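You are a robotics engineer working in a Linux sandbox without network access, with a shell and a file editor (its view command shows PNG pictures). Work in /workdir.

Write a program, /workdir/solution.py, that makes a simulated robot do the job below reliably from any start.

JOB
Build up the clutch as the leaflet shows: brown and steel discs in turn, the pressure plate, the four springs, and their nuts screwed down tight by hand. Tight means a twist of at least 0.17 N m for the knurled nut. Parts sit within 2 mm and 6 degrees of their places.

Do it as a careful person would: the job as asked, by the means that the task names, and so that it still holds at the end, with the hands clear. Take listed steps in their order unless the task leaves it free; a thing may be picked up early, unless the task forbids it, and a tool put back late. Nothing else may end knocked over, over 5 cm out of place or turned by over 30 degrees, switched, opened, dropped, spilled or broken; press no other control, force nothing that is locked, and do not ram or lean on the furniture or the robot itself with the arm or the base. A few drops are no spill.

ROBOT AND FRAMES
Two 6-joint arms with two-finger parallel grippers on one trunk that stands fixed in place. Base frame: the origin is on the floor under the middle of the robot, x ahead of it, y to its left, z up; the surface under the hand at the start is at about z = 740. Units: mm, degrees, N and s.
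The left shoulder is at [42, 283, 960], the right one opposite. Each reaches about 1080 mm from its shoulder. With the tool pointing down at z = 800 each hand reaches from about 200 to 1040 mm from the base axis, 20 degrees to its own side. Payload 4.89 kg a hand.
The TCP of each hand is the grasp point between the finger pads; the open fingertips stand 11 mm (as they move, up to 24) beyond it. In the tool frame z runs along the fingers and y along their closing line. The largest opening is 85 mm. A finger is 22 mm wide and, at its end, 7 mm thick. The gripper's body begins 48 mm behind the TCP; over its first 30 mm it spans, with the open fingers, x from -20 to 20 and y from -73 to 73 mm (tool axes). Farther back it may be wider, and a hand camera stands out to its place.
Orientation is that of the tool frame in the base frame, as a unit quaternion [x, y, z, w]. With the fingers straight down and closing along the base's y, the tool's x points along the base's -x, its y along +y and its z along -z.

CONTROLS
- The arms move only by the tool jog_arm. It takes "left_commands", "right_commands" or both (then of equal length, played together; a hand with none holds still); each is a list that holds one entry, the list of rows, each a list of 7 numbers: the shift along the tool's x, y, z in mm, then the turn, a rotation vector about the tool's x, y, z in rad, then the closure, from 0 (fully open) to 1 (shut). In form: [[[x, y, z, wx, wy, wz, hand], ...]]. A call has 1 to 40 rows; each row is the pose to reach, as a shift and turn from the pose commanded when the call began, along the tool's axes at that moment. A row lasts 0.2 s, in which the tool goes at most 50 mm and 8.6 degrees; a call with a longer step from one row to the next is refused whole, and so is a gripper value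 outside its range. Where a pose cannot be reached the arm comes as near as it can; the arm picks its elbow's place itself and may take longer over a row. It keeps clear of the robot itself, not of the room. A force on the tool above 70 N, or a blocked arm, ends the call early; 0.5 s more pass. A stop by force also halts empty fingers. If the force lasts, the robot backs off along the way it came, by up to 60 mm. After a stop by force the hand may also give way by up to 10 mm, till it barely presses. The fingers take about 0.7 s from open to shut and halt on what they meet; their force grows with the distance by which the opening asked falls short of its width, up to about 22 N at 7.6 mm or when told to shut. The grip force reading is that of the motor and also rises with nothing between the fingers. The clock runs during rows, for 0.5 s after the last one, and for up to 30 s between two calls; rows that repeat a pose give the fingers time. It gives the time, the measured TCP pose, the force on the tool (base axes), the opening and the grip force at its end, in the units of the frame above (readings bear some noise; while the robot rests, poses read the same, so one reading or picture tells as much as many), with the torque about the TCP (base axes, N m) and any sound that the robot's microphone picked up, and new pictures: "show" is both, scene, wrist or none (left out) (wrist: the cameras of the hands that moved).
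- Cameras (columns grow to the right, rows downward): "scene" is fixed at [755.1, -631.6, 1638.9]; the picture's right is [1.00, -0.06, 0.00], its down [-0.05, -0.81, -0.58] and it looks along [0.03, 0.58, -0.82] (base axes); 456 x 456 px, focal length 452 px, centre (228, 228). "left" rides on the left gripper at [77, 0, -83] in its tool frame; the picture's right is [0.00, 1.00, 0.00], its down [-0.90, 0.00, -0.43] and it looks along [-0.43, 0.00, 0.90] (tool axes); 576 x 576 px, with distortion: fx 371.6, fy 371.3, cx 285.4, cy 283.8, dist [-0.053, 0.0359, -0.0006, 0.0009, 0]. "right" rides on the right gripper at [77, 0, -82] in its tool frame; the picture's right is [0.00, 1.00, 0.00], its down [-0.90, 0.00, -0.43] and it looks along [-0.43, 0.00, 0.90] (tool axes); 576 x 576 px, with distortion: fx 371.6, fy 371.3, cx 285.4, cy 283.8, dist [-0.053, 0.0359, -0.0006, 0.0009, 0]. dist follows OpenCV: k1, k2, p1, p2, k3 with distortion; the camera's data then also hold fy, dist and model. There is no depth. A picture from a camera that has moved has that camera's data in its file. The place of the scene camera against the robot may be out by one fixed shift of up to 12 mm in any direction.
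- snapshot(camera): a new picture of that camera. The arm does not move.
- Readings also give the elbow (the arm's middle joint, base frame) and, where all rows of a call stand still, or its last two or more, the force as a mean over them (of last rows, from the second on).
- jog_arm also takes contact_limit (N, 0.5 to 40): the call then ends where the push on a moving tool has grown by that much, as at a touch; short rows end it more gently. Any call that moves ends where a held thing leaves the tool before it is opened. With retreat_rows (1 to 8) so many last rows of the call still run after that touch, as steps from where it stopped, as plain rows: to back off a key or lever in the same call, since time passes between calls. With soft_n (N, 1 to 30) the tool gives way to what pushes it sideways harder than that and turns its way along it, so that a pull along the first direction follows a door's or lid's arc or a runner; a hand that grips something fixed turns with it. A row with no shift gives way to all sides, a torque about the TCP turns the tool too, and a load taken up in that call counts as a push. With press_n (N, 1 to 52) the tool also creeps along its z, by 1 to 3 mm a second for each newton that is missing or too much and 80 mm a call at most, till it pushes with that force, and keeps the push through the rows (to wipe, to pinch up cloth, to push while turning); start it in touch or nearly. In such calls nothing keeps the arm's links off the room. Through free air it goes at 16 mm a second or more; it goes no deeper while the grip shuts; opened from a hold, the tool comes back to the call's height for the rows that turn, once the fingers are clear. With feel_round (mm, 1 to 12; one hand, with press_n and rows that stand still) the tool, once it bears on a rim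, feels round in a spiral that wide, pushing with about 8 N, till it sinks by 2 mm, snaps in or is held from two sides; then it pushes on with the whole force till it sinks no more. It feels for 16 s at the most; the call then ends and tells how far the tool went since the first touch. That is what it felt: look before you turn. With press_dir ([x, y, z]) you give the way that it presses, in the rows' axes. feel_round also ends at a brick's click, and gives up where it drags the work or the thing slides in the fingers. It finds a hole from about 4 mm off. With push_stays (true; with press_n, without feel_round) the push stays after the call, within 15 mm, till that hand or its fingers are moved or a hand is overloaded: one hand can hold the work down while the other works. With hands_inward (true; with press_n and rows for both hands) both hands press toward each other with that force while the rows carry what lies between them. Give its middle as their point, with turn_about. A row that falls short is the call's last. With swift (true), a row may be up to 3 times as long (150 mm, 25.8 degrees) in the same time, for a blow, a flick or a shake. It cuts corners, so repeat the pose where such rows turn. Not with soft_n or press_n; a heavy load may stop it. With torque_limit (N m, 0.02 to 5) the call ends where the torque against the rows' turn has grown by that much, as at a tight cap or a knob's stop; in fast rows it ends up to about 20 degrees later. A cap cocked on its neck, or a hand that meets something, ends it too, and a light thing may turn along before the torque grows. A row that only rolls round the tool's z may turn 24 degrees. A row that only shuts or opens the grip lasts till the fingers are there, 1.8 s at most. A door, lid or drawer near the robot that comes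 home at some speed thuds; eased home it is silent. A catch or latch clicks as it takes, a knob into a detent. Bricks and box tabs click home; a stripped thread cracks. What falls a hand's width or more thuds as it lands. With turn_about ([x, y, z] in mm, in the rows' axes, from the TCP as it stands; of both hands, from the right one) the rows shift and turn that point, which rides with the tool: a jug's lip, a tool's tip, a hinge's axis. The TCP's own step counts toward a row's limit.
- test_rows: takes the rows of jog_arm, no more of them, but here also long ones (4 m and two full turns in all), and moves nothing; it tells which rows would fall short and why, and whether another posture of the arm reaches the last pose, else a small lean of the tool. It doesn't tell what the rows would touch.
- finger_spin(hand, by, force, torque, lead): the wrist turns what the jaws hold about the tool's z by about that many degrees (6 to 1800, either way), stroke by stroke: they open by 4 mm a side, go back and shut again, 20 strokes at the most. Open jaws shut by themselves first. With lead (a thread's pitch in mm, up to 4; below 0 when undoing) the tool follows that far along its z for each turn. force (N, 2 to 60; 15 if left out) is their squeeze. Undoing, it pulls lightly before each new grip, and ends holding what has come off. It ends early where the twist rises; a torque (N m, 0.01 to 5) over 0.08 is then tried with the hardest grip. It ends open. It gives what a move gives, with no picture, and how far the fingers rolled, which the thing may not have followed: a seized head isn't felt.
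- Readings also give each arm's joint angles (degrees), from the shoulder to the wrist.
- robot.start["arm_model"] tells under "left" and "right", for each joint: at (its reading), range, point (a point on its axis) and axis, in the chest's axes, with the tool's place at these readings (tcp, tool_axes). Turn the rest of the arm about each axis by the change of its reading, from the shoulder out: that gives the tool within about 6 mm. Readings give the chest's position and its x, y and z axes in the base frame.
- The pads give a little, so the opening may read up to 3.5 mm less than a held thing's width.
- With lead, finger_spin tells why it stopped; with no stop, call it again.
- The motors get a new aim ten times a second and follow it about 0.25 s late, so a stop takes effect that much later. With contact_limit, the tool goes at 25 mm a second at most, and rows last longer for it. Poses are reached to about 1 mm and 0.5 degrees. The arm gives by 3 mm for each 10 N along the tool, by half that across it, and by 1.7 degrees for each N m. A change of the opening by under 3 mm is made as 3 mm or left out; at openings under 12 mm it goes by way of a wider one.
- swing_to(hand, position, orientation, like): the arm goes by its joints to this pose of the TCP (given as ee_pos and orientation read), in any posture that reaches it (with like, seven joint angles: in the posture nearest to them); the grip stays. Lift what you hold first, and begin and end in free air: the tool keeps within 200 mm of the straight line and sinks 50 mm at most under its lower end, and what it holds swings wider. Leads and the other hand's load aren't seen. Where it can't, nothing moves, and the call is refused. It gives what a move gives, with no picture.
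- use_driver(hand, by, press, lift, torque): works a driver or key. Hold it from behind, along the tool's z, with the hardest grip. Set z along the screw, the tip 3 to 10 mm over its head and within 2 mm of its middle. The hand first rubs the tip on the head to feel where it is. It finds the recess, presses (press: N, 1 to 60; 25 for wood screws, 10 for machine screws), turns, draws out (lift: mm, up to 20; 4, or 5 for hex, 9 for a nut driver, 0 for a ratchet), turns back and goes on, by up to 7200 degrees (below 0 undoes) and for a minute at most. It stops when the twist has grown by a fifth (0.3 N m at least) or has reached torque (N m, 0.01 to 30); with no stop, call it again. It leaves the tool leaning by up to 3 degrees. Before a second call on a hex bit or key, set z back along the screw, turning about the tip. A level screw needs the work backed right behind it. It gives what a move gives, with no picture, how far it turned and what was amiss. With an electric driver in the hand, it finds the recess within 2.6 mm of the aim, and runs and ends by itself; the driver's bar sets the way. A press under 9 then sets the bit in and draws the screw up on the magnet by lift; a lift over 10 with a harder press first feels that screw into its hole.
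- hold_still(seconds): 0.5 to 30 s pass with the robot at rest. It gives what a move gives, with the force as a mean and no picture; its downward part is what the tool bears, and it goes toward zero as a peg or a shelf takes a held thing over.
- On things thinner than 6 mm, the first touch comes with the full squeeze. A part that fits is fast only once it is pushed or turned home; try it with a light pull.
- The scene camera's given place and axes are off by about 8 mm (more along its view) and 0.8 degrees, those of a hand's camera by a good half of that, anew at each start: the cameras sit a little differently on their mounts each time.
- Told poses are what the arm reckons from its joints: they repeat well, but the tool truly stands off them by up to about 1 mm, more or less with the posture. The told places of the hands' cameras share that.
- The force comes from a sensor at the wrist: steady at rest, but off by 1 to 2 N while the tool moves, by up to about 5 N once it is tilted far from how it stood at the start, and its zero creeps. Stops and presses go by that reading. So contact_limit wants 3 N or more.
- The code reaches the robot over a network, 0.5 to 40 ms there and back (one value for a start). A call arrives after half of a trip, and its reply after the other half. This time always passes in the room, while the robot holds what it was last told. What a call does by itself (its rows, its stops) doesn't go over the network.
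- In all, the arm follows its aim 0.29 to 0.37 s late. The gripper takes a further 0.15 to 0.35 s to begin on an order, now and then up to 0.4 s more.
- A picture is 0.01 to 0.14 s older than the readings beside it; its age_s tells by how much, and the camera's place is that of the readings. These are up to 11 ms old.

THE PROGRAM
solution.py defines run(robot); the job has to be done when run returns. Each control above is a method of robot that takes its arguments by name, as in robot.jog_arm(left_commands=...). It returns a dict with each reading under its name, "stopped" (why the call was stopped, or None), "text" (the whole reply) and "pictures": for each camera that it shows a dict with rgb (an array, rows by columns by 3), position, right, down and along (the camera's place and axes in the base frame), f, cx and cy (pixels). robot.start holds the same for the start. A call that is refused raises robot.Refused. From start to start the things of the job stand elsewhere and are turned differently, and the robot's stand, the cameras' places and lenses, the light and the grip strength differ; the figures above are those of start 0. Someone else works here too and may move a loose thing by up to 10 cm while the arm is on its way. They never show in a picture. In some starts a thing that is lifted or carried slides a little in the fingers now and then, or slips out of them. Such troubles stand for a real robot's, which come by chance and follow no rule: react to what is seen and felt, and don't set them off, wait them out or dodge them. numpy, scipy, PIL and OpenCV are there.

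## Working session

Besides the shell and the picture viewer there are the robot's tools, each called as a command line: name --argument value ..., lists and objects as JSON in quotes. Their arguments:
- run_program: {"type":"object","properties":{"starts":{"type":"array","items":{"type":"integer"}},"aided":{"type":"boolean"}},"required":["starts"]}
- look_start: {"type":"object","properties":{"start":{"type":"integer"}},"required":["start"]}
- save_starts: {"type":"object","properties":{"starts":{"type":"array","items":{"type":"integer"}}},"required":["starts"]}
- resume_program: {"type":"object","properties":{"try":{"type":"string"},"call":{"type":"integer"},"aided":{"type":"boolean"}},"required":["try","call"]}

Start 0 reads:
time: 0.0
left_ee_pos: [513.4, 224.8, 1065.0]
left_orientation: [0.0, 1.0, 0.0, 0.0]
left_wrist_force: [0.0, 0.0, 0.0]
left_moment: [0.0, 0.0, 0.0]
left_opening: 85.1
left_grasp_force: 0.1
left_joint angles: [7.5, -1.2, 0.0, 102.7, 101.5, 90.0, 7.5]
left_elbow: [49.9, 413.9, 1384.8]
right_ee_pos: [624.0, -267.5, 1118.1]
right_orientation: [0.001, 1.0, 0.0, 0.001]
right_wrist_force: [0.0, 0.0, 0.0]
right_moment: [0.0, 0.0, 0.0]
right_opening: 85.1
right_grasp_force: 0.1
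right_joint angles: [1.9, 10.4, 0.0, 82.2, 92.7, 90.0, 2.0]
right_elbow: [137.1, -410.0, 1378.1]
chest position: [-0.1, 0.1, 960.1]
chest axes: [[1.0, -0.0004, 0.0], [0.0004, 1.0, 0.0], [0.0, 0.0, 1.0]]
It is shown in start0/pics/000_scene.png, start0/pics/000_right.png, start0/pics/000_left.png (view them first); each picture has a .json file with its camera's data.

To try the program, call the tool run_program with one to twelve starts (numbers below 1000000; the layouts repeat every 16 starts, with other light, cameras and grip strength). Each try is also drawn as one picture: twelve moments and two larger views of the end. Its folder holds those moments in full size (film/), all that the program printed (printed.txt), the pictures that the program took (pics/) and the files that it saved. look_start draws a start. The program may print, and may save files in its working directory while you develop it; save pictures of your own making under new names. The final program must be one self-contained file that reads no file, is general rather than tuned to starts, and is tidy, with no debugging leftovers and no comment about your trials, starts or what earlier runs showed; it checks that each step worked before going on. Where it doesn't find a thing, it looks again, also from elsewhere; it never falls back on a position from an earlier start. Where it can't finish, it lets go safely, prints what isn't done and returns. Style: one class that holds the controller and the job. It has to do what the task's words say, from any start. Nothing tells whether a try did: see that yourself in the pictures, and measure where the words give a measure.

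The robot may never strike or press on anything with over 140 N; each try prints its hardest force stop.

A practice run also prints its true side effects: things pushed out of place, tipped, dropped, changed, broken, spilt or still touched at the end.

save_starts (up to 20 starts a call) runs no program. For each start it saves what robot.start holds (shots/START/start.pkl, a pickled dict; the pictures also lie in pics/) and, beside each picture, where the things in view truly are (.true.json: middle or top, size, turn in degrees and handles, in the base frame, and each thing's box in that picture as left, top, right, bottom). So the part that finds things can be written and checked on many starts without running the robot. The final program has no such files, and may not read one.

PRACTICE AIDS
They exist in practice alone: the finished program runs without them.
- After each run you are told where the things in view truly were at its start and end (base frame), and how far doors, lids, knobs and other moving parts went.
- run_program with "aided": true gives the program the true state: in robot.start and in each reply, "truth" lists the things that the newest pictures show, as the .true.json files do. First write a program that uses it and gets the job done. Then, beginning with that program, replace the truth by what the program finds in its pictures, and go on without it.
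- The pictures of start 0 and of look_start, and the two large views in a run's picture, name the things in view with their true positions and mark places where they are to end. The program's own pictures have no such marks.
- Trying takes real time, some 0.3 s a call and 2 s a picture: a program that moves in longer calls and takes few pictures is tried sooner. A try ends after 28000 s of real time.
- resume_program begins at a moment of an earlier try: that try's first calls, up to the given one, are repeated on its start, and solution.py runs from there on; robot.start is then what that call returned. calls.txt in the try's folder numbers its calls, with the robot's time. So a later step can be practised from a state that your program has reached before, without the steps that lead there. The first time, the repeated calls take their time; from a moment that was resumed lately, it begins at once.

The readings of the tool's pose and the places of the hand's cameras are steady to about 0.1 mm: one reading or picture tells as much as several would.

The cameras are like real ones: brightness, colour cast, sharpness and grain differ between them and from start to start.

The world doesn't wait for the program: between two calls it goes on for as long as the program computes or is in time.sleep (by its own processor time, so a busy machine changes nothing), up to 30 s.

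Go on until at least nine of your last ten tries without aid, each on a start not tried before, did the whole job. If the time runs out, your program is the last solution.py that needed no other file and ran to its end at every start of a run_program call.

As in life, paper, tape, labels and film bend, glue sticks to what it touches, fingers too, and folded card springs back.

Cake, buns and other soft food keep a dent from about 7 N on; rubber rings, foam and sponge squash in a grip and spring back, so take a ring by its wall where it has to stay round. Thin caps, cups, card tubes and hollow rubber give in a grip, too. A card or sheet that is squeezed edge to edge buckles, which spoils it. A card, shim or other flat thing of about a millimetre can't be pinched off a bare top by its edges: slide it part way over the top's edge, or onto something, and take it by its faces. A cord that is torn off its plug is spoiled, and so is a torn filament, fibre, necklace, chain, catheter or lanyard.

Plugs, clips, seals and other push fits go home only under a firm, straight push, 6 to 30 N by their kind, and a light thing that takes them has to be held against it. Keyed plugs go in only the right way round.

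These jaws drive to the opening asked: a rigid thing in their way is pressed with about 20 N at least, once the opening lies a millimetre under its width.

```bash
cd /workdir; ls -laR . | head -50; cat start0/pics/*.json; nproc; free -g; python3 -V
```

```text
.:
total 16
drwxr-xr-x  4 agent agent 4096 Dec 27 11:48 .
drwxr-xr-x 22 root  root  4096 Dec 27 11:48 ..
drwxr-xr-x  2 agent agent 4096 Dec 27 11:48 pics
drwxr-xr-x  3 agent agent 4096 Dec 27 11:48 start0

./pics:
total 8
drwxr-xr-x 2 agent agent 4096 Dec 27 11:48 .
drwxr-xr-x 4 agent agent 4096 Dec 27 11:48 ..

./start0:
total 12
drwxr-xr-x 3 agent agent 4096 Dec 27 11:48 .
drwxr-xr-x 4 agent agent 4096 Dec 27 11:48 ..
drwxr-xr-x 2 agent agent 4096 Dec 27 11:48 pics

./start0/pics:
total 1152
drwxr-xr-x 2 agent agent   4096 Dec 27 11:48 .
drwxr-xr-x 3 agent agent   4096 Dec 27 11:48 ..
-rw-r--r-- 1 agent agent    270 Jan  1  1970 000_left.json
-rw-r--r-- 1 agent agent 496072 Jan  1  1970 000_left.png
-rw-r--r-- 1 agent agent    270 Jan  1  1970 000_right.json
-rw-r--r-- 1 agent agent 349980 Jan  1  1970 000_right.png
-rw-r--r-- 1 agent agent    195 Jan  1  1970 000_scene.json
-rw-r--r-- 1 agent agent 303539 Jan  1  1970 000_scene.png
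{"position": [436.2, 223.6, 1147.7], "right": [-0.0009, 1.0, 0.001], "down": [0.9021, 0.0005, 0.4314], "along": [0.4314, 0.0013, -0.9021], "f": 371.6, "cx": 285.4, "cy": 283.8, "fy": 371.3, "dist": [-0.053, 0.0359, -0.0006, 0.0009, 0], "model": "radial", "age_s": 0.108}{"position": [546.4, -267.5, 1200.3], "right": [0.0001, 1.0, 0.0003], "down": [0.9017, -0.0002, 0.4324], "along": [0.4324, 0.0002, -0.9017], "f": 371.6, "cx": 285.4, "cy": 283.8, "fy": 371.3, "dist": [-0.053, 0.0359, -0.0006, 0.0009, 0], "model": "radial", "age_s": 0.1}{"position": [755.1, -631.6, 1638.9], "right": [0.9982, -0.0604, 0.0], "down": [-0.0493, -0.8145, -0.5781], "along": [0.0349, 0.577, -0.816], "f": 451.9, "cx": 228.0, "cy": 228.0, "age_s": 0.097}2
               total        used        free      shared  buff/cache   available
Mem:               3           0           3           0           0           3
Swap:              0           0           0
Python 3.13.15
```

View /workdir/start0/pics/000_scene.png

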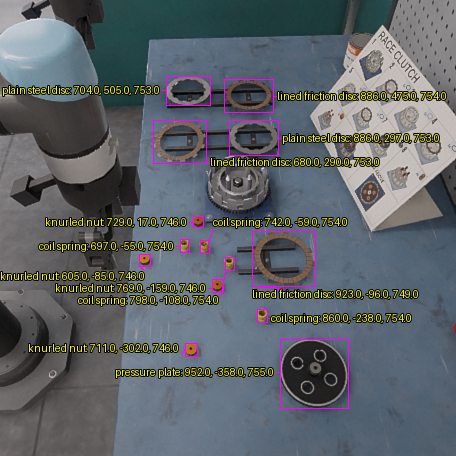

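View /workdir/start0/pics/000_right.png

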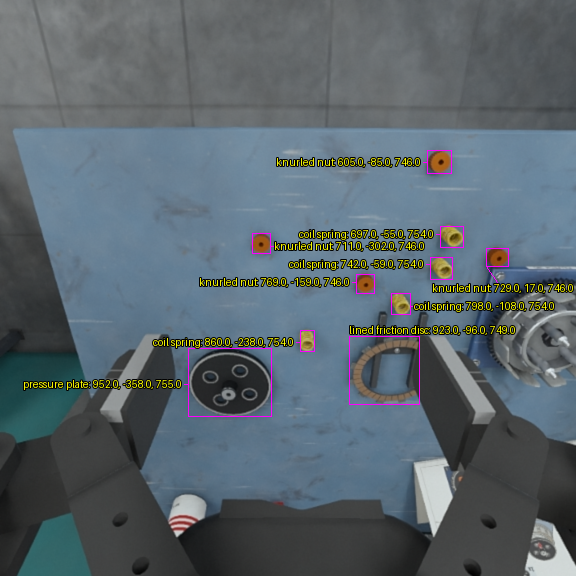

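View /workdir/start0/pics/000_left.png

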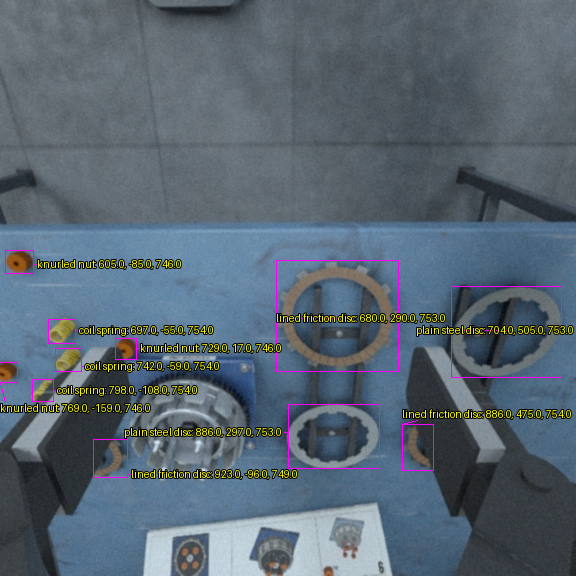

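save_starts --starts '[0,1,2,3,4,5,6,7,8,9,10,11,12,13,14,15]'

```text
shots/0: start.pkl, pics/000_scene.true.json, pics/000_right.true.json, pics/000_left.true.json
shots/1: start.pkl, pics/000_scene.true.json, pics/000_right.true.json, pics/000_left.true.json
shots/2: start.pkl, pics/000_scene.true.json, pics/000_right.true.json, pics/000_left.true.json
shots/3: start.pkl, pics/000_scene.true.json, pics/000_right.true.json, pics/000_left.true.json
shots/4: start.pkl, pics/000_scene.true.json, pics/000_right.true.json, pics/000_left.true.json
shots/5: start.pkl, pics/000_scene.true.json, pics/000_right.true.json, pics/000_left.true.json
shots/6: start.pkl, pics/000_scene.true.json, pics/000_right.true.json, pics/000_left.true.json
shots/7: start.pkl, pics/000_scene.true.json, pics/000_right.true.json, pics/000_left.true.json
shots/8: start.pkl, pics/000_scene.true.json, pics/000_right.true.json, pics/000_left.true.json
shots/9: start.pkl, pics/000_scene.true.json, pics/000_right.true.json, pics/000_left.true.json
shots/10: start.pkl, pics/000_scene.true.json, pics/000_right.true.json, pics/000_left.true.json
shots/11: start.pkl, pics/000_scene.true.json, pics/000_right.true.json, pics/000_left.true.json
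shots/12: start.pkl, pics/000_scene.true.json, pics/000_right.true.json, pics/000_left.true.json
shots/13: start.pkl, pics/000_scene.true.json, pics/000_right.true.json, pics/000_left.true.json
shots/14: start.pkl, pics/000_scene.true.json, pics/000_right.true.json, pics/000_left.true.json
shots/15: start.pkl, pics/000_scene.true.json, pics/000_right.true.json, pics/000_left.true.json
```

look_start --start 1

```text
time: 0.0
left_ee_pos: [507.6, 238.1, 1070.5]
left_orientation: [0.0, 1.0, -0.001, 0.0]
left_wrist_force: [0.0, 0.0, 0.0]
left_moment: [0.0, 0.0, 0.0]
left_opening: 85.2
left_grasp_force: 0.0
left_joint angles: [6.0, -2.9, 0.0, 103.4, 100.5, 89.9, 6.0]
left_elbow: [38.0, 414.9, 1383.9]
right_ee_pos: [510.3, -232.6, 1069.1]
right_orientation: [0.0, 1.0, 0.0, 0.0]
right_wrist_force: [0.0, 0.0, 0.0]
right_moment: [0.0, 0.0, 0.0]
right_opening: 85.2
right_grasp_force: 0.1
right_joint angles: [6.7, -2.1, 0.0, 103.0, 100.8, 90.0, 6.7]
right_elbow: [43.0, -415.0, 1385.0]
chest position: [0.2, 0.0, 960.0]
chest axes: [[1.0, -0.0004, 0.0], [0.0004, 1.0, 0.0], [0.0, 0.0, 1.0]]
pictures: runs/002_start1/pics/000_scene.png, runs/002_start1/pics/000_right.png, runs/002_start1/pics/000_left.png
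```

```bash
cd /workdir; ls -R shots/0 runs; cat shots/0/pics/000_scene.true.json; echo; python3 -c "
import pickle
s=pickle.load(open('shots/0/start.pkl','rb'))
for k,v in s.items():
    if k=='pictures':
        for c,p in v.items(): print(c,{a:(b if a!='rgb' else b.shape) for a,b in p.items()})
    else: print(k,v)
"; pip list 2>/dev/null
```

```text
runs:
002_start1

runs/002_start1:
pics

runs/002_start1/pics:
000_left.json
000_left.png
000_right.json
000_right.png
000_scene.json
000_scene.png

shots/0:
pics
start.pkl

shots/0/pics:
000_left.json
000_left.png
000_left.true.json
000_right.json
000_right.png
000_right.true.json
000_scene.json
000_scene.png
000_scene.true.json
{"time_s": 0.0, "things": [{"name": "lined friction disc", "centre": [680.0, 290.0, 753.0], "size": [147.0, 147.0, 3.0], "yaw": -82.0, "tilt": 9, "foot_top_z": [735.0, 771.0], "box": [153, 120, 206, 163]}, {"name": "plain steel disc", "centre": [704.0, 505.0, 753.0], "size": [134.0, 134.0, 2.0], "yaw": -73.0, "tilt": 0, "foot_top_z": [752.0, 754.0], "box": [166, 76, 210, 105]}, {"name": "lined friction disc", "centre": [923.0, -96.0, 749.0], "size": [147.0, 147.0, 3.0], "yaw": -102.0, "tilt": 6, "foot_top_z": [738.0, 760.0], "box": [252, 231, 315, 286]}, {"name": "plain steel disc", "centre": [886.0, 297.0, 753.0], "size": [134.0, 134.0, 2.0], "yaw": -86.0, "tilt": 0, "foot_top_z": [752.0, 754.0], "box": [229, 120, 278, 155]}, {"name": "lined friction disc", "centre": [886.0, 475.0, 754.0], "size": [147.0, 147.0, 3.0], "yaw": -73.0, "tilt": 0, "foot_top_z": [752.0, 755.0], "box": [224, 79, 273, 112]}, {"name": "pressure plate", "centre": [952.0, -358.0, 755.0], "size": [133.0, 133.0, 30.0], "yaw": 15.0, "tilt": 0, "foot_top_z": [740.0, 770.0], "box": [280, 339, 348, 408]}, {"name": "coil spring",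 "centre": [742.0, -59.0, 754.0], "size": [20.0, 20.0, 28.0], "yaw": -112.0, "tilt": 0, "foot_top_z": [740.0, 768.0], "box": [200, 240, 209, 253]}, {"name": "coil spring", "centre": [697.0, -55.0, 754.0], "size": [20.0, 20.0, 28.0], "yaw": -37.0, "tilt": 0, "foot_top_z": [740.0, 768.0], "box": [180, 239, 189, 252]}, {"name": "coil spring", "centre": [798.0, -108.0, 754.0], "size": [20.0, 20.0, 28.0], "yaw": 113.0, "tilt": 0, "foot_top_z": [740.0, 768.0], "box": [225, 257, 234, 270]}, {"name": "coil spring", "centre": [860.0, -238.0, 754.0], "size": [20.0, 20.0, 28.0], "yaw": -132.0, "tilt": 0, "foot_top_z": [740.0, 768.0], "box": [257, 309, 267, 322]}, {"name": "knurled nut", "centre": [729.0, 17.0, 746.0], "size": [24.0, 24.0, 13.0], "yaw": 118.0, "tilt": 0, "foot_top_z": [740.0, 753.0], "box": [193, 216, 203, 227]}, {"name": "knurled nut", "centre": [605.0, -85.0, 746.0], "size": [24.0, 24.0, 13.0], "yaw": 155.0, "tilt": 0, "foot_top_z": [740.0, 753.0], "box": [139, 254, 150, 266]}, {"name": "knurled nut", "centre": [769.0, -159.0, 746.0], "size": [24.0, 24.0, 13.0], "yaw": 31.0, "tilt": 0, "foot_top_z": [740.0, 753.0], "box": [212, 279, 223, 292]}, {"name": "knurled nut", "centre": [711.0, -302.0, 746.0], "size": [24.0, 24.0, 13.0], "yaw": -149.0, "tilt": 0, "foot_top_z": [740.0, 753.0], "box": [185, 343, 197, 356]}]}
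stopped None
text time: 0.0
left_ee_pos: [513.4, 224.8, 1065.0]
left_orientation: [0.0, 1.0, 0.0, 0.0]
left_wrist_force: [0.0, 0.0, 0.0]
left_moment: [0.0, 0.0, 0.0]
left_opening: 85.1
left_grasp_force: 0.1
left_joint angles: [7.5, -1.2, 0.0, 102.7, 101.5, 90.0, 7.5]
left_elbow: [49.9, 413.9, 1384.8]
right_ee_pos: [624.0, -267.5, 1118.1]
right_orientation: [0.001, 1.0, 0.0, 0.001]
right_wrist_force: [0.0, 0.0, 0.0]
right_moment: [0.0, 0.0, 0.0]
right_opening: 85.1
right_grasp_force: 0.1
right_joint angles: [1.9, 10.4, 0.0, 82.2, 92.7, 90.0, 2.0]
right_elbow: [137.1, -410.0, 1378.1]
chest position: [-0.1, 0.1, 960.1]
chest axes: [[1.0, -0.0004, 0.0], [0.0004, 1.0, 0.0], [0.0, 0.0, 1.0]]
time 0.0
left_ee_pos [513.4, 224.8, 1065.0]
left_orientation [0.0, 1.0, 0.0, 0.0]
left_wrist_force [0.0, 0.0, 0.0]
left_moment [0.0, 0.0, 0.0]
left_opening 85.1
left_grasp_force 0.1
left_joint angles [7.5, -1.2, 0.0, 102.7, 101.5, 90.0, 7.5]
left_elbow [49.9, 413.9, 1384.8]
right_ee_pos [624.0, -267.5, 1118.1]
right_orientation [0.001, 1.0, 0.0, 0.001]
right_wrist_force [0.0, 0.0, 0.0]
right_moment [0.0, 0.0, 0.0]
right_opening 85.1
right_grasp_force 0.1
right_joint angles [1.9, 10.4, 0.0, 82.2, 92.7, 90.0, 2.0]
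right_elbow [137.1, -410.0, 1378.1]
chest position [-0.1, 0.1, 960.1]
chest axes [[1.0, -0.0004, 0.0], [0.0004, 1.0, 0.0], [0.0, 0.0, 1.0]]
scene {'position': array([ 755.1, -631.6, 1638.9]), 'right': array([ 0.9982, -0.0604,  0.    ]), 'down': array([-0.0493, -0.8145, -0.5781]), 'along': array([ 0.0349,  0.577 , -0.816 ]), 'f': 451.9, 'cx': 228.0, 'cy': 228.0, 'age_s': 0.097, 'rgb': (456, 456, 3)}
right {'position': array([ 546.4, -267.5, 1200.3]), 'right': array([1.e-04, 1.e+00, 3.e-04]), 'down': array([ 9.017e-01, -2.000e-04,  4.324e-01]), 'along': array([ 4.324e-01,  2.000e-04, -9.017e-01]), 'f': 371.6, 'cx': 285.4, 'cy': 283.8, 'fy': 371.3, 'dist': array([-0.053 ,  0.0359, -0.0006,  0.0009,  0.    ]), 'model': 'radial', 'age_s': 0.1, 'rgb': (576, 576, 3)}
left {'position': array([ 436.2,  223.6, 1147.7]), 'right': array([-9.e-04,  1.e+00,  1.e-03]), 'down': array([9.021e-01, 5.000e-04, 4.314e-01]), 'along': array([ 0.4314,  0.0013, -0.9021]), 'f': 371.6, 'cx': 285.4, 'cy': 283.8, 'fy': 371.3, 'dist': array([-0.053 ,  0.0359, -0.0006,  0.0009,  0.    ]), 'model': 'radial', 'age_s': 0.108, 'rgb': (576, 576, 3)}
arm_model {'left': {'at': [7.53, -1.24, 0.0, 102.7, 101.46, 90.02, 7.51], 'range': [[-170.0, 170.0], [-95.0, 112.0], [0.0, 0.0], [2.0, 164.0], [-66.0, 273.0], [-170.0, 170.0], [-175.0, 175.0]], 'point': [[60.0, 420.0, 0.0], [41.9, 283.2, 0.0], [41.9, 283.2, 0.0], [50.0, 414.3, 424.9], [430.9, 363.9, 347.0], [414.2, 238.0, 347.0], [513.3, 225.0, 247.0]], 'axis': [[0.0, 0.0, -1.0], [0.131, 0.9914, 0.0], [0.0, 0.0, 0.0], [0.131, 0.9914, 0.0], [-0.131, -0.9914, 0.0], [0.9914, -0.131, -0.0001], [0.0001, -0.0003, 1.0]], 'slides': [False, False, False, False, False, False, False], 'tcp': [513.3, 225.0, 104.9], 'tool_axes': [[-1.0, 0.0002, 0.0001], [0.0002, 1.0, 0.0003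], [-0.0001, 0.0003, -1.0]]}, 'right': {'at': [1.91, 10.44, 0.0, 82.18, 92.68, 90.03, 1.95], 'range': [[-170.0, 170.0], [-95.0, 112.0], [0.0, 0.0], [2.0, 164.0], [-66.0, 273.0], [-170.0, 170.0], [-175.0, 175.0]], 'point': [[60.0, -420.0, 0.0], [55.4, -282.1, 0.0], [55.4, -282.1, 0.0], [136.7, -410.4, 418.0], [528.1, -397.4, 400.1], [523.9, -270.5, 400.1], [623.9, -267.2, 300.2]], 'axis': [[0.0, 0.0, 1.0], [-0.0333, 0.9994, 0.0], [0.0, 0.0, 0.0], [-0.0333, 0.9994, 0.0], [0.0333, -0.9994, 0.0], [-0.9994, -0.0333, -0.0011], [0.0011, -0.0004, -1.0]], 'slides': [False, False, False, False, False, False, False], 'tcp': [624.1, -267.3, 158.1], 'tool_axes': [[-1.0, 0.0008, -0.0011], [0.0008, 1.0, -0.0004], [0.0011, -0.0004, -1.0]]}}
```

View /workdir/runs/002_start1/pics/000_scene.png

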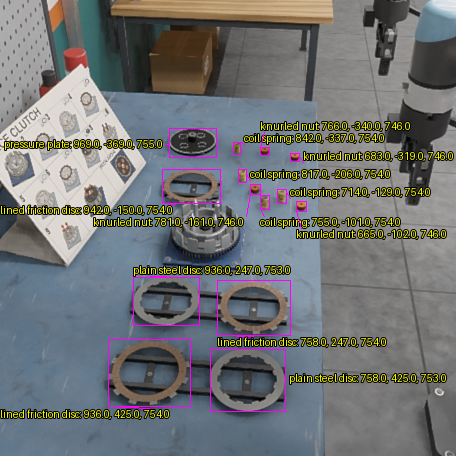

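```bash
cd /workdir; mkdir -p dev view; cat > dev/mont.py <<'E'
import pickle,numpy as np,cv2,json
for cam in ['scene','left','right']:
  for part in range(2):
    ims=[]
    for i in range(part*8,part*8+8):
        s=pickle.load(open(f'shots/{i}/start.pkl','rb'))
        im=cv2.resize(s['pictures'][cam]['rgb'],(456,456))[:,:,::-1].copy()
        cv2.putText(im,str(i),(5,25),0,0.8,(0,255,255),2)
        ims.append(im)
    m=np.vstack([np.hstack(ims[:4]),np.hstack(ims[4:])])
    cv2.imwrite(f'view/m_{cam}{part}.jpg',m,[1,92])
for i in range(16):
    s=pickle.load(open(f'shots/{i}/start.pkl','rb'))
    T={}
    for cam in ['scene','left','right']:
        for t in json.load(open(f'shots/{i}/pics/000_{cam}.true.json'))['things']:
            T[(t['name'],tuple(t['centre']))]=t
    print(i,s['left_ee_pos'],s['right_ee_pos'],s['pictures']['scene']['position'],s['pictures']['scene']['f'])
    by={}
    for (n,c),t in T.items(): by.setdefault(n,[]).append((*[int(x) for x in c],int(t['yaw']),t['tilt']))
    for n in by: print('   ',n,by[n])
E
python3 dev/mont.py
```

```text
0 [513.4, 224.8, 1065.0] [624.0, -267.5, 1118.1] [ 755.1 -631.6 1638.9] 451.9
    lined friction disc [(680, 290, 753, -82, 9), (923, -96, 749, -102, 6), (886, 475, 754, -73, 0)]
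    plain steel disc [(704, 505, 753, -73, 0), (886, 297, 753, -86, 0)]
    pressure plate [(952, -358, 755, 15, 0)]
    coil spring [(742, -59, 754, -112, 0), (697, -55, 754, -37, 0), (798, -108, 754, 113, 0), (860, -238, 754, -132, 0)]
    knurled nut [(729, 17, 746, 118, 0), (605, -85, 746, 155, 0), (769, -159, 746, 31, 0), (711, -302, 746, -149, 0)]
1 [507.6, 238.1, 1070.5] [510.3, -232.6, 1069.1] [ 724.4 1135.4 1688. ] 626.4
    lined friction disc [(758, 247, 754, -82, 0), (942, -150, 754, -100, 0), (936, 425, 754, -73, 0)]
    plain steel disc [(758, 425, 753, -70, 0), (936, 247, 753, -86, 0)]
    pressure plate [(969, -369, 755, 11, 0)]
    coil spring [(755, -101, 754, -112, 0), (714, -129, 754, -90, 0), (817, -206, 754, 44, 0), (842, -337, 754, 60, 0)]
    knurled nut [(665, -102, 746, -163, 0), (781, -161, 746, -3, 0), (683, -319, 746, -159, 0), (766, -340, 746, -160, 0)]
2 [515.6, 219.0, 1047.7] [526.1, -192.9, 1132.9] [ 544.3 -177.9 1937.7] 502.9
    lined friction disc [(708, 297, 754, -82, 0), (883, -103, 754, -102, 0), (886, 475, 754, -73, 0)]
    plain steel disc [(680, 481, 752, -70, 10), (886, 297, 753, -86, 0)]
    pressure plate [(875, -420, 755, 119, 0)]
    coil spring [(710, 90, 754, -102, 0), (629, -21, 754, -142, 0), (708, -78, 754, 37, 0), (809, -257, 754, -126, 0)]
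    knurled nut [(737, -174, 746, 65, 0), (637, -205, 746, -14, 0), (661, -159, 746, -96, 0), (750, -231, 746, 16, 0)]
3 [540.6, 147.8, 1063.2] [574.4, -332.4, 1090.5] [ 234.9 -810.  1364.3] 514.7
    lined friction disc [(708, 247, 754, -82, 0), (886, -147, 754, -101, 0), (925, 463, 750, -69, 6)]
    plain steel disc [(708, 425, 753, -70, 0), (886, 247, 753, -86, 0)]
    pressure plate [(885, -384, 755, -22, 0)]
    coil spring [(632, -62, 754, -137, 0), (627, -139, 754, 70, 0), (715, -214, 754, 53, 0), (733, -412, 754, 123, 0)]
    knurled nut [(705, -152, 746, -80, 0), (605, -190, 746, 105, 0), (748, -323, 746, -37, 0), (619, -373, 746, -119, 0)]
4 [552.0, 218.1, 1105.9] [629.7, -232.6, 1025.3] [ 749.2 -505.2 1741.3] 437.6
    lined friction disc [(758, 347, 754, -82, 0), (942, -52, 754, -104, 0), (936, 525, 754, -73, 0)]
    plain steel disc [(758, 530, 753, -70, 0), (936, 347, 753, -86, 0)]
    pressure plate [(969, -337, 755, -175, 0)]
    coil spring [(799, 15, 754, -173, 0), (779, -91, 754, -36, 0), (740, -208, 754, -166, 0), (778, -309, 754, -163, 0)]
    knurled nut [(718, 143, 746, 119, 0), (755, -17, 746, -66, 0), (809, -191, 746, 76, 0), (734, -150, 746, -29, 0)]
5 [524.6, 197.4, 1031.2] [606.3, -331.9, 1091.3] [ 651.7 -560.9 1750.4] 460.4
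    lined friction disc [(758, 247, 754, -82, 0), (936, -147, 754, -101, 0), (936, 425, 754, -73, 0)]
    plain steel disc [(758, 425, 753, -70, 0), (936, 247, 753, -86, 0)]
    pressure plate [(933, -377, 755, -177, 0)]
    coil spring [(658, -47, 754, 135, 0), (789, -190, 754, 87, 0), (772, -280, 754, 56, 0), (775, -396, 754, -138, 0)]
    knurled nut [(772, -100, 746, -137, 0), (740, -163, 746, 148, 0), (672, -307, 746, 118, 0), (707, -397, 746, 92, 0)]
6 [563.6, 251.9, 1064.8] [554.3, -237.6, 1043.9] [ 768.7 -598.4 1649.2] 474.8
    lined friction disc [(708, 297, 754, -82, 0), (886, -97, 754, -101, 0), (886, 475, 754, -73, 0)]
    plain steel disc [(708, 475, 753, -70, 0), (886, 297, 753, -86, 0)]
    pressure plate [(920, -287, 755, 99, 0)]
    coil spring [(657, 22, 754, -96, 0), (768, -63, 754, -14, 0), (648, -100, 754, 68, 0), (748, -248, 754, 173, 0)]
    knurled nut [(722, -36, 746, 165, 0), (660, -32, 746, 159, 0), (796, -229, 746, 46, 0), (795, -371, 746, 22, 0)]
7 [515.4, 221.1, 1059.7] [525.7, -195.6, 1084.1] [ 408.3  788.1 1585.1] 560.4
    lined friction disc [(758, 297, 754, -82, 0), (936, -97, 754, -101, 0), (936, 475, 754, -73, 0)]
    plain steel disc [(758, 475, 753, -70, 0), (936, 297, 753, -86, 0)]
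    pressure plate [(906, -362, 755, -80, 0)]
    coil spring [(815, -5, 754, -103, 0), (686, -78, 754, 125, 0), (885, -257, 754, 169, 0), (682, -290, 754, -178, 0)]
    knurled nut [(780, 76, 746, -89, 0), (662, -7, 746, -139, 0), (767, -150, 746, -81, 0), (755, -247, 746, -6, 0)]
8 [630.3, 289.8, 1043.8] [621.5, -317.4, 1094.2] [ 227.4 -955.  1636.9] 626.4
    lined friction disc [(708, 247, 754, -82, 0), (880, -146, 754, -106, 0), (886, 425, 754, -73, 0)]
    plain steel disc [(708, 425, 753, -70, 0), (886, 247, 753, -86, 0)]
    pressure plate [(985, -345, 755, -79, 0)]
    coil spring [(652, 2, 754, -27, 0), (696, -59, 754, -33, 0), (807, -304, 754, -66, 0), (721, -285, 754, 51, 0)]
    knurled nut [(680, -192, 746, -139, 0), (761, -106, 746, -85, 0), (622, -163, 746, -173, 0), (860, -408, 746, 4, 0)]
9 [601.1, 231.3, 1128.1] [638.7, -283.2, 1049.6] [ 735.6 -656.8 1570.3] 486.7
    lined friction disc [(758, 297, 754, -82, 0), (965, -94, 753, -99, 9), (945, 477, 754, -75, 0)]
    plain steel disc [(758, 475, 753, -70, 0), (936, 297, 753, -86, 0)]
    pressure plate [(989, -299, 755, -60, 0)]
    coil spring [(802, 5, 754, 121, 0), (821, -139, 754, -81, 0), (781, -96, 754, 42, 0), (773, -173, 754, 102, 0)]
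    knurled nut [(676, 9, 746, 80, 0), (733, -186, 746, -8, 0), (736, -276, 746, 52, 0), (663, -321, 746, 54, 0)]
10 [566.5, 272.5, 1084.8] [525.5, -194.8, 1132.3] [ 552.4 -921.7 1912.1] 626.4
    lined friction disc [(758, 297, 754, -82, 0), (936, -97, 754, -101, 0), (936, 475, 754, -73, 0)]
    plain steel disc [(729, 480, 752, -71, 10), (936, 297, 753, -86, 0)]
    pressure plate [(925, -405, 755, -38, 0)]
    coil spring [(800, -59, 754, -108, 0), (779, -113, 754, 14, 0), (818, -174, 754, -25, 0), (939, -232, 754, -12, 0)]
    knurled nut [(723, 66, 746, -76, 0), (689, 17, 746, 104, 0), (704, -110, 746, -175, 0), (725, -263, 746, -70, 0)]
11 [608.1, 430.9, 1081.6] [550.4, -107.9, 1115.9] [ 490.6 -605.  1495.5] 512.0
    lined friction disc [(726, 341, 752, -80, 9), (936, -47, 754, -101, 0), (942, 527, 754, -76, 0)]
    plain steel disc [(752, 527, 753, -73, 0), (936, 347, 753, -86, 0)]
    pressure plate [(954, -225, 755, -10, 0)]
    coil spring [(748, 134, 754, 93, 0), (710, -80, 754, -80, 0), (763, -134, 754, 172, 0), (796, -191, 754, 80, 0)]
    knurled nut [(695, 122, 746, 64, 0), (690, 74, 746, 170, 0), (663, -146, 746, 149, 0), (782, -235, 746, 68, 0)]
12 [505.3, 242.4, 1055.7] [633.1, -289.8, 1059.0] [ 514.   818.  1525.8] 498.8
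    lined friction disc [(708, 247, 754, -82, 0), (886, -147, 754, -101, 0), (886, 425, 754, -73, 0)]
    plain steel disc [(700, 428, 753, -71, 0), (886, 247, 753, -86, 0)]
    pressure plate [(880, -388, 755, -149, 0)]
    coil spring [(647, -21, 754, -73, 0), (770, -163, 754, 159, 0), (686, -142, 754, -5, 0), (763, -337, 754, 85, 0)]
    knurled nut [(694, -1, 746, -103, 0), (679, -212, 746, -86, 0), (718, -326, 746, 97, 0), (641, -312, 746, 108, 0)]
13 [680.0, 256.7, 1027.2] [626.3, -248.2, 1110.7] [ 582.5   49.5 1929.2] 485.8
    lined friction disc [(758, 247, 754, -82, 0), (936, -147, 754, -101, 0), (1011, 425, 749, -73, 6)]
    plain steel disc [(758, 425, 753, -70, 0), (936, 247, 753, -86, 0)]
    pressure plate [(968, -324, 755, -73, 0)]
    coil spring [(684, 41, 754, -42, 0), (727, -176, 754, 6, 0), (823, -115, 754, 81, 0), (819, -248, 754, -104, 0)]
    knurled nut [(759, -58, 746, -26, 0), (709, -50, 746, -94, 0), (680, -210, 746, -158, 0), (817, -331, 746, 93, 0)]
14 [513.2, 225.3, 1115.9] [531.2, -179.3, 1056.5] [ 475.2  699.6 1551.4] 507.3
    lined friction disc [(758, 247, 754, -82, 0), (944, -153, 754, -100, 0), (942, 423, 754, -77, 0)]
    plain steel disc [(758, 425, 753, -70, 0), (936, 247, 753, -86, 0)]
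    pressure plate [(938, -326, 755, -91, 0)]
    coil spring [(766, 16, 754, 18, 0), (726, -62, 754, -116, 0), (779, -196, 754, 57, 0), (830, -275, 754, 66, 0)]
    knurled nut [(673, -59, 746, 129, 0), (728, -132, 746, -92, 0), (667, -218, 746, 17, 0), (719, -226, 746, -105, 0)]
15 [613.0, 472.8, 1067.0] [623.3, -206.7, 1113.5] [ 546.9 1247.7 1731. ] 615.1
    lined friction disc [(681, 396, 749, -84, 6), (886, 3, 754, -101, 0), (886, 575, 754, -73, 0)]
    plain steel disc [(708, 575, 753, -70, 0), (886, 397, 753, -86, 0)]
    pressure plate [(972, -181, 755, -90, 0)]
    coil spring [(731, 121, 754, -62, 0), (693, 12, 754, 14, 0), (751, -113, 754, 82, 0), (907, -281, 754, 52, 0)]
    knurled nut [(638, 83, 746, -178, 0), (768, 5, 746, 69, 0), (750, -42, 746, 80, 0), (642, -224, 746, 128, 0)]
```

View /workdir/view/m_scene0.jpg

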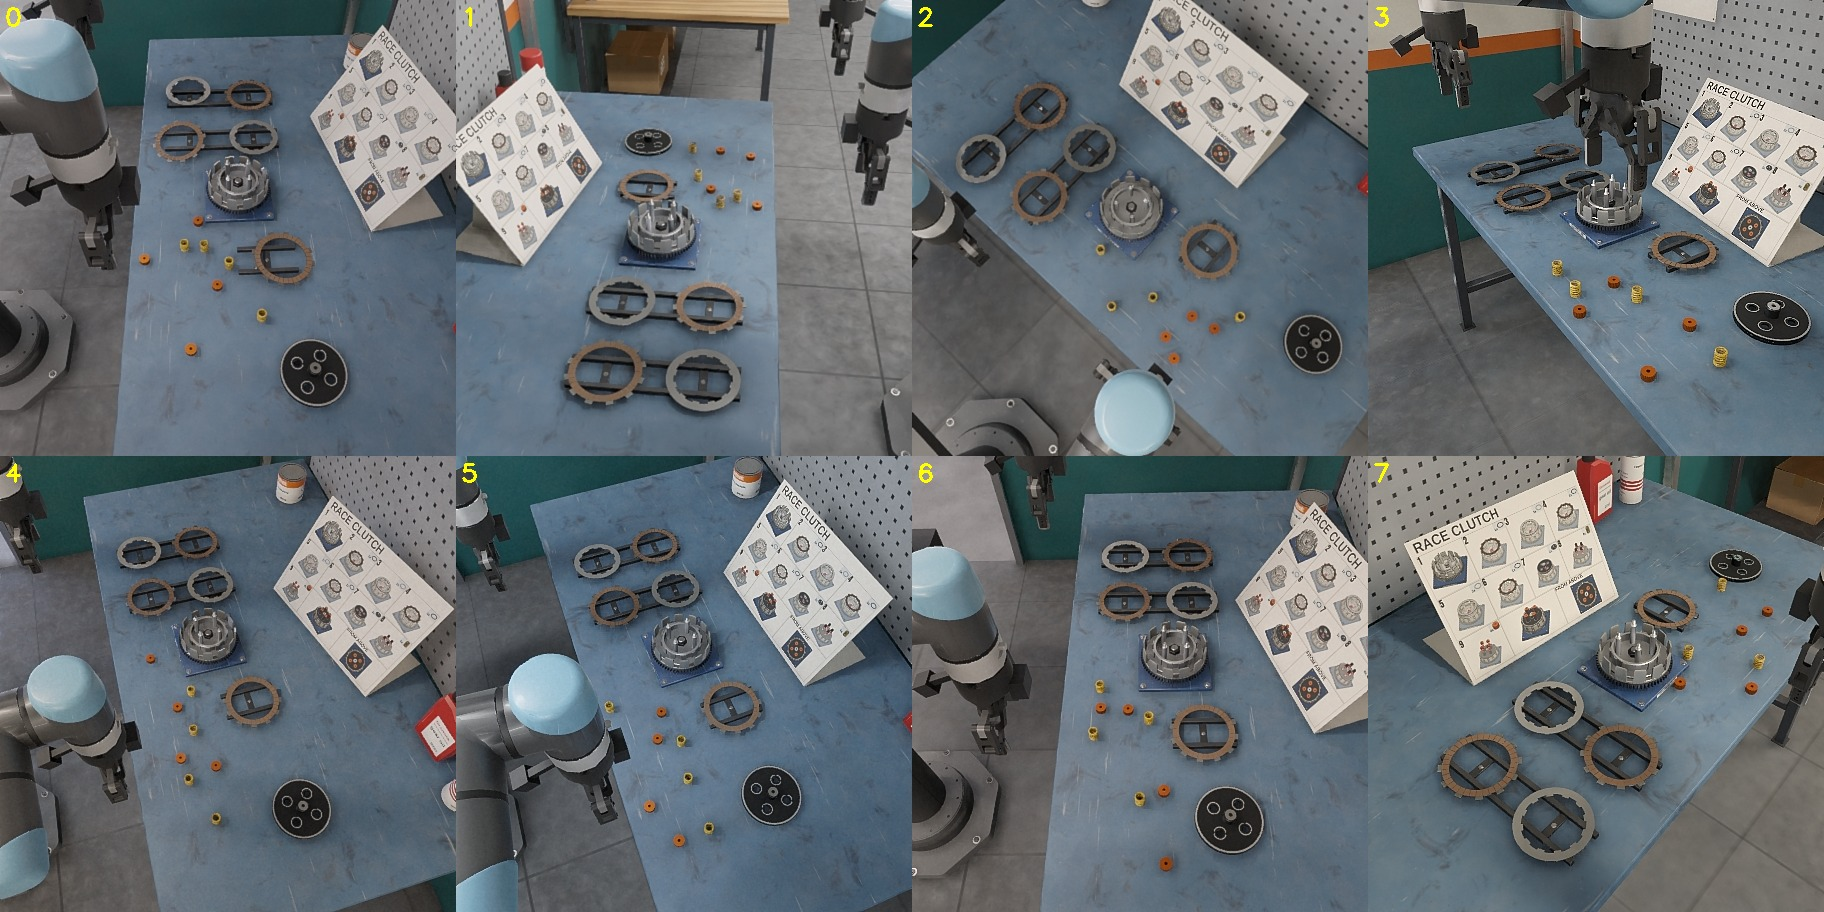

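View /workdir/view/m_scene1.jpg

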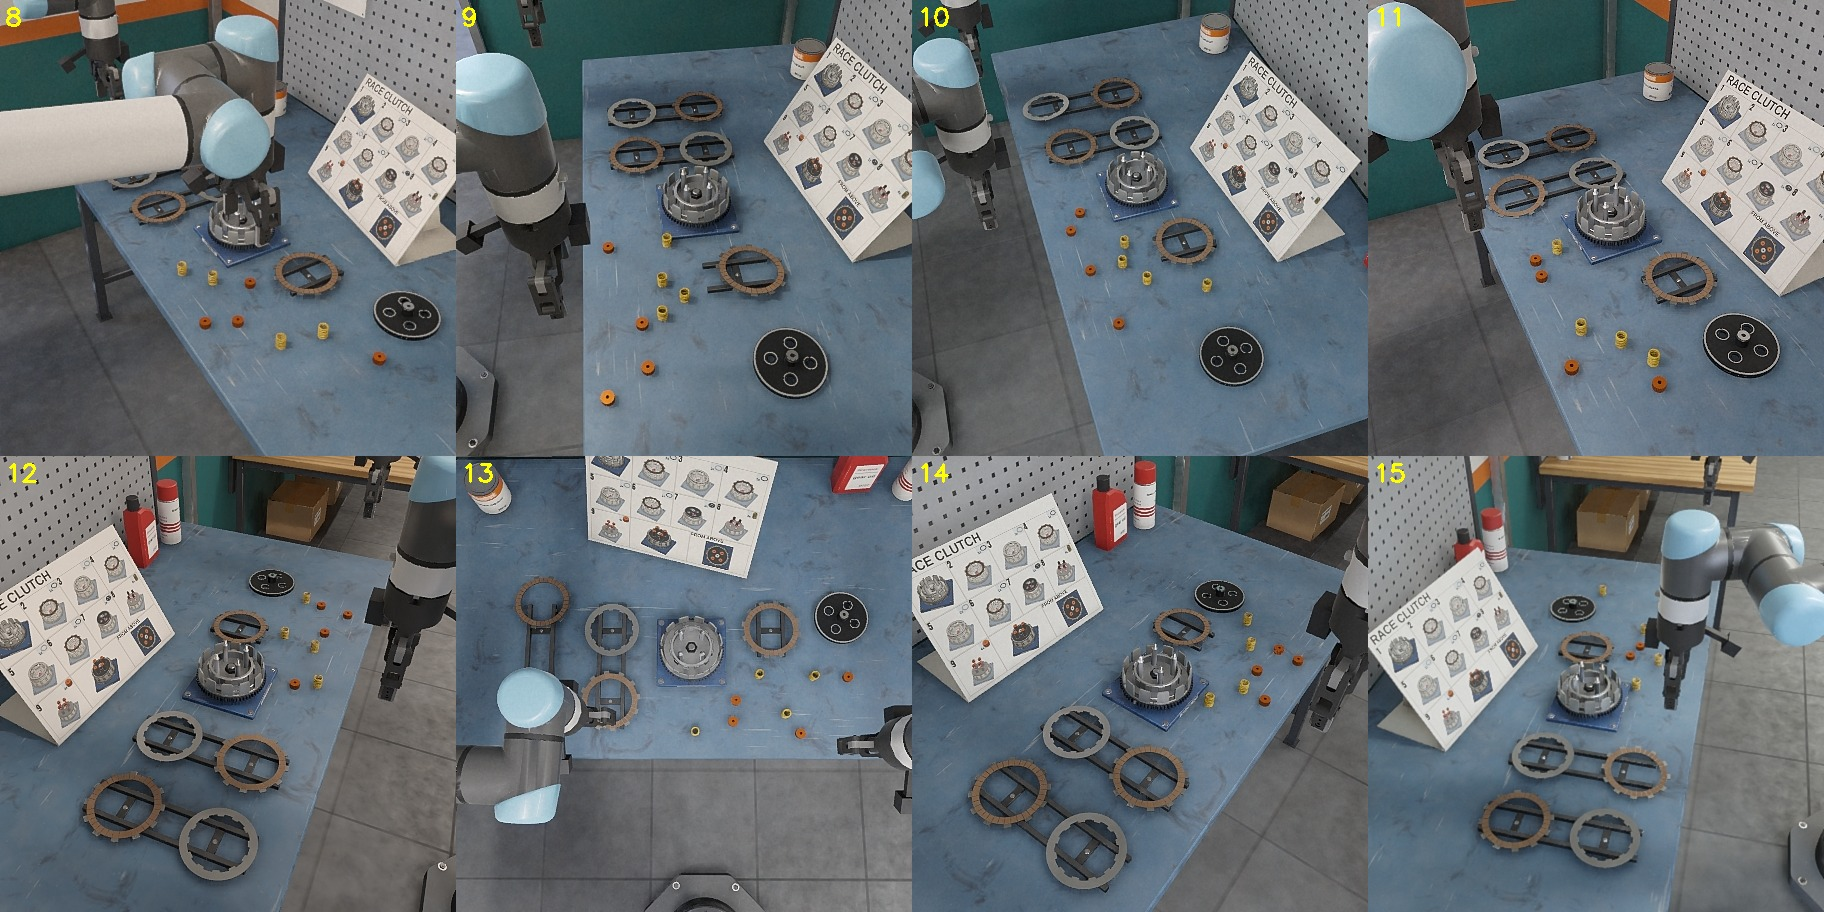

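```bash
cd /workdir; cat > dev/lib0.py <<'E'
import numpy as np, cv2, pickle
from scipy.spatial.transform import Rotation as Rot
DOWN=np.array([[-1.,0,0],[0,1,0],[0,0,-1]])
def Rz(d): return Rot.from_euler('z',d,degrees=True).as_matrix()
def Ry(d): return Rot.from_euler('y',d,degrees=True).as_matrix()
def Rx(d): return Rot.from_euler('x',d,degrees=True).as_matrix()
CAM=np.array([77,0,-82.5])
class B:
    def __init__(s,robot):
        s.r=robot; s.last=robot.start; s.g={'left':0.,'right':0.}; s.n=0
    def pose(s,h):
        return np.array(s.last[h+'_ee_pos'],float),Rot.from_quat(s.last[h+'_orientation']).as_matrix()
    def move(s,h,p=None,R=None,g=None,v=40,w=8,hold=0,**kw):
        p0,R0=s.pose(h)
        p=p0 if p is None else np.array(p,float); R=R0 if R is None else R
        if g is not None: s.g[h]=g
        d=R0.T@(p-p0); rv=Rot.from_matrix(R0.T@R).as_rotvec()
        n=int(max(1,np.ceil(np.linalg.norm(d)/v),np.ceil(np.degrees(np.linalg.norm(rv))/w)))
        assert n+hold<=40,n
        rows=[[*map(float,d*k/n),*map(float,rv*k/n),float(s.g[h])] for k in range(1,n+1)]
        rows+=[rows[-1]]*hold
        s.last=s.r.jog_arm(**{h+'_commands':[rows]},**kw)
        p1,R1=s.pose(h)
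        print('mv',h,'t',s.last['time'],np.round(p,1),'err',np.round(p1-p,1),np.round(np.degrees(Rot.from_matrix(R1@R.T).as_rotvec()),2),'F',s.last[h+'_wrist_force'],'M',s.last[h+'_moment'],'op',s.last[h+'_opening'],s.last[h+'_grasp_force'],s.last['stopped'])
        return s.last
    def snap(s,h,name):
        r=s.r.snapshot(camera=h)
        pic=r['pictures'][h]
        d=dict(pic=pic,truth=r.get('truth'))
        if h!='scene': d['pose']=s.pose(h); d['open']=s.last[h+'_opening']
        pickle.dump(d,open(name+'.pkl','wb'))
        cv2.imwrite(name+'.png',pic['rgb'][:,:,::-1])
        return pic
    def view(s,h,target,dist,yaw=0,pitch=0,name=None,off=0):
        R=Rz(yaw)@Ry(pitch)@DOWN
        al=R@np.array([-0.43,0,0.9]); al/=np.linalg.norm(al)
        dn=R@np.array([-0.9,0,-0.43])
        c=np.array(target)-al*dist+dn*off
        s.move(h,c-R@CAM,R,hold=1)
        return s.snap(h,name)
E
cat dev/lib0.py > solution.py; cat >> solution.py <<'E'
def run(robot):
    b=B(robot)
    print(robot.start.get('truth'))
    print([m for m in dir(robot) if not m.startswith('_')])
    b.move('right',[600,-350,1100])
    b.view('left',[1130,150,880],330,0,-25,'leaf0',off=30)
    b.view('left',[1130,200,900],230,0,-25,'leaf1',off=30)
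    b.view('left',[1130,80,900],230,0,-25,'leaf2',off=30)
    b.view('left',[1080,80,820],230,0,-15,'leaf3',off=30)
    b.view('left',[1080,200,820],230,0,-15,'leaf4',off=30)
    b.move('left',[830,95,950],DOWN)
    b.view('left',[830,95,780],200,0,0,'bask0',off=20)
    b.view('left',[830,95,780],220,0,25,'bask1',off=30)
    b.view('left',[830,95,780],200,0,-30,'bask2',off=30)
    b.view('left',[830,95,780],200,-60,0,'bask3',off=20)
    b.move('left',[830,200,950],DOWN)
    b.view('left',[886,297,753],190,0,25,'steel0',off=30)
    b.view('left',[886,475,753],190,0,25,'fric0',off=30)
    b.view('left',[886,475,753],190,0,0,'fric1',off=30)
    b.view('left',[680,290,753],190,0,0,'fric2',off=30)
    b.move('left',[600,400,1000],DOWN)
    b.view('right',[952,-358,750],190,0,25,'plate0',off=30)
    b.view('right',[952,-358,750],190,0,-25,'plate1',off=30)
    b.view('right',[860,-238,750],160,0,-25,'spring0',off=0)
    b.view('right',[769,-159,750],150,0,0,'nut0',off=0)
    print(b.last['text'])
E
```

```text
(no output)
```

run_program --starts '[0]' --aided true

```text
start 0: the program ran to its end; ended at 37 s after 38 calls; force stops 0; side effects: none; picture: runs/003_start0/film.png
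truly, at the start (base frame, mm): lined friction disc middle [680.0, 290.0, 753.0], turned -82.0 degrees; plain steel disc middle [704.0, 505.0, 753.0], turned -73.0 degrees; lined friction disc middle [923.0, -96.0, 749.0], turned -102.0 degrees; plain steel disc middle [886.0, 297.0, 753.0], turned -86.0 degrees; lined friction disc middle [886.0, 475.0, 754.0], turned -73.0 degrees; pressure plate middle [952.0, -358.0, 755.0], turned 15.0 degrees; coil spring middle [742.0, -59.0, 754.0], turned -112.0 degrees; coil spring middle [697.0, -55.0, 754.0], turned -37.0 degrees; coil spring middle [798.0, -108.0, 754.0], turned 113.0 degrees; coil spring middle [860.0, -238.0, 754.0], turned -132.0 degrees; knurled nut middle [729.0, 17.0, 746.0], turned 118.0 degrees; knurled nut middle [605.0, -85.0, 746.0], turned 155.0 degrees; knurled nut middle [769.0, -159.0, 746.0], turned 31.0 degrees; knurled nut middle [711.0, -302.0, 746.0], turned -149.0 degrees
truly, at the end (base frame, mm): lined friction disc middle [680.0, 290.0, 753.0], turned -82.0 degrees; plain steel disc middle [704.0, 505.0, 753.0], turned -73.0 degrees; lined friction disc middle [923.0, -96.0, 749.0], turned -102.0 degrees; plain steel disc middle [886.0, 297.0, 753.0], turned -86.0 degrees; lined friction disc middle [886.0, 475.0, 754.0], turned -73.0 degrees; pressure plate middle [952.0, -358.0, 755.0], turned 15.0 degrees; coil spring middle [742.0, -59.0, 754.0], turned -112.0 degrees; coil spring middle [697.0, -55.0, 754.0], turned -37.0 degrees; coil spring middle [798.0, -108.0, 754.0], turned 113.0 degrees; coil spring middle [860.0, -238.0, 754.0], turned -132.0 degrees; knurled nut middle [769.0, -159.0, 746.0], turned 31.0 degrees; knurled nut middle [711.0, -302.0, 746.0],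 turned -149.0 degrees
8  -0.1  -3.3] [ -0.15 -14.79   0.39] F [0.2, 0.3, -0.6] M [-0.03, 0.08, -0.01] op 85.1 0.1 None
mv left t 14.9 [790.   95.  884.9] err [-0.3  0.6 -0.4] [-0.08  0.09 -0.14] F [0.3, 0.4, 0.8] M [-0.09, 0.04, 0.0] op 85.1 0.0 None
mv left t 17.6 [834.4  87.4 886.6] err [-0.5  0.   0.1] [ 0.26 -0.02 -0.  ] F [-0.1, -0.1, 0.1] M [0.01, -0.02, -0.02] op 85.1 0.2 None
mv left t 19.9 [830. 200. 950.] err [ 0.4  0.4 -0.3] [ 0.    0.   -0.11] F [0.0, -0.5, 0.0] M [0.06, -0.02, -0.02] op 85.1 0.0 None
mv left t 21.2 [949.1 297.  836. ] err [-55.9 -45.9  52.2] [ -0.25 -12.14  -0.06] F [0.4, 0.3, -1.0] M [-0.03, 0.09, 0.0] op 85.1 0.1 None
mv left t 22.1 [949.1 475.  836. ] err [ -56.  -214.5   50.9] [ -0.25 -11.67  -0.06] F [-0.2, -0.5, -0.6] M [0.09, 0.02, -0.04] op 85.1 0.0 None
mv left t 24.4 [908.1 475.  854.8] err [-0.8  0.1  0.7] [-0.11 -0.23 -0.11] F [0.3, -0.8, 0.2] M [0.09, 0.04, -0.01] op 85.1 0.1 None
mv left t 26.7 [702.1 290.  854.8] err [ 1.2 -0.9  0.2] [ 0.11  0.   -0.11] F [0.0, 0.4, 0.2] M [-0.06, 0.0, -0.01] op 85.1 0.0 None
mv left t 28.6 [ 600.  400. 1000.] err [-0.6 -0.9  0.1] [0.   0.   0.46] F [0.2, -0.6, 0.1] M [0.09, 0.04, -0.02] op 85.1 0.0 None
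mv right t 31.3 [1015.1 -358.   833. ] err [-134.4    2.8   85.6] [ 0.   -8.33  0.  ] F [0.1, 0.4, 0.7] M [-0.05, -0.06, 0.0] op 85.1 0.1 None
mv right t 33.4 [ 929.  -358.   851.6] err [-0.4 -0.3  0.1] [ 0.02  0.18 -0.11] F [0.3, -1.8, 1.1] M [0.26, 0.1, 0.1] op 85.1 0.0 None
mv right t 35.1 [ 841.1 -238.   809.5] err [-0.3 -0.1 -0.5] [-0.16  0.04  0.2 ] F [0.7, -1.4, 0.7] M [0.17, 0.12, 0.08] op 85.1 0.1 None
mv right t 36.8 [ 781.3 -159.   802.8] err [-0.1  0.4  0.1] [ 0.   -0.11  0.11] F [-0.8, -1.1, -0.2] M [0.15, -0.12, -0.02] op 85.1 0.0 None
time: 36.8
left_ee_pos: [599.8, 399.1, 1000.2]
left_orientation: [-0.004, 1.0, 0.0, -0.001]
left_wrist_force: [0.3, 0.1, 0.3]
left_moment: [-0.02, 0.03, 0.0]
left_opening: 85.1
left_grasp_force: 0.2
left_joint angles: [-12.1, 7.7, 0.0, 103.0, 110.6, 90.1, -11.7]
left_elbow: [117.1, 425.0, 1381.0]
right_ee_pos: [781.2, -158.6, 802.9]
right_orientation: [-0.001, 1.0, 0.0, 0.001]
right_wrist_force: [-0.8, -1.1, -0.2]
right_moment: [0.15, -0.12, -0.02]
right_opening: 85.1
right_grasp_force: 0.0
right_joint angles: [9.9, 48.2, 0.0, 72.2, 120.5, 90.0, 9.7]
right_elbow: [371.1, -358.8, 1242.9]
right joints allow a turn about the tool's z of: [160.0, -180.0]
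chest position: [-0.1, 0.1, 960.1]
chest axes: [[1.0, 0.0001, 0.0], [-0.0001, 1.0, 0.0], [0.0, 0.0, 1.0]]
```

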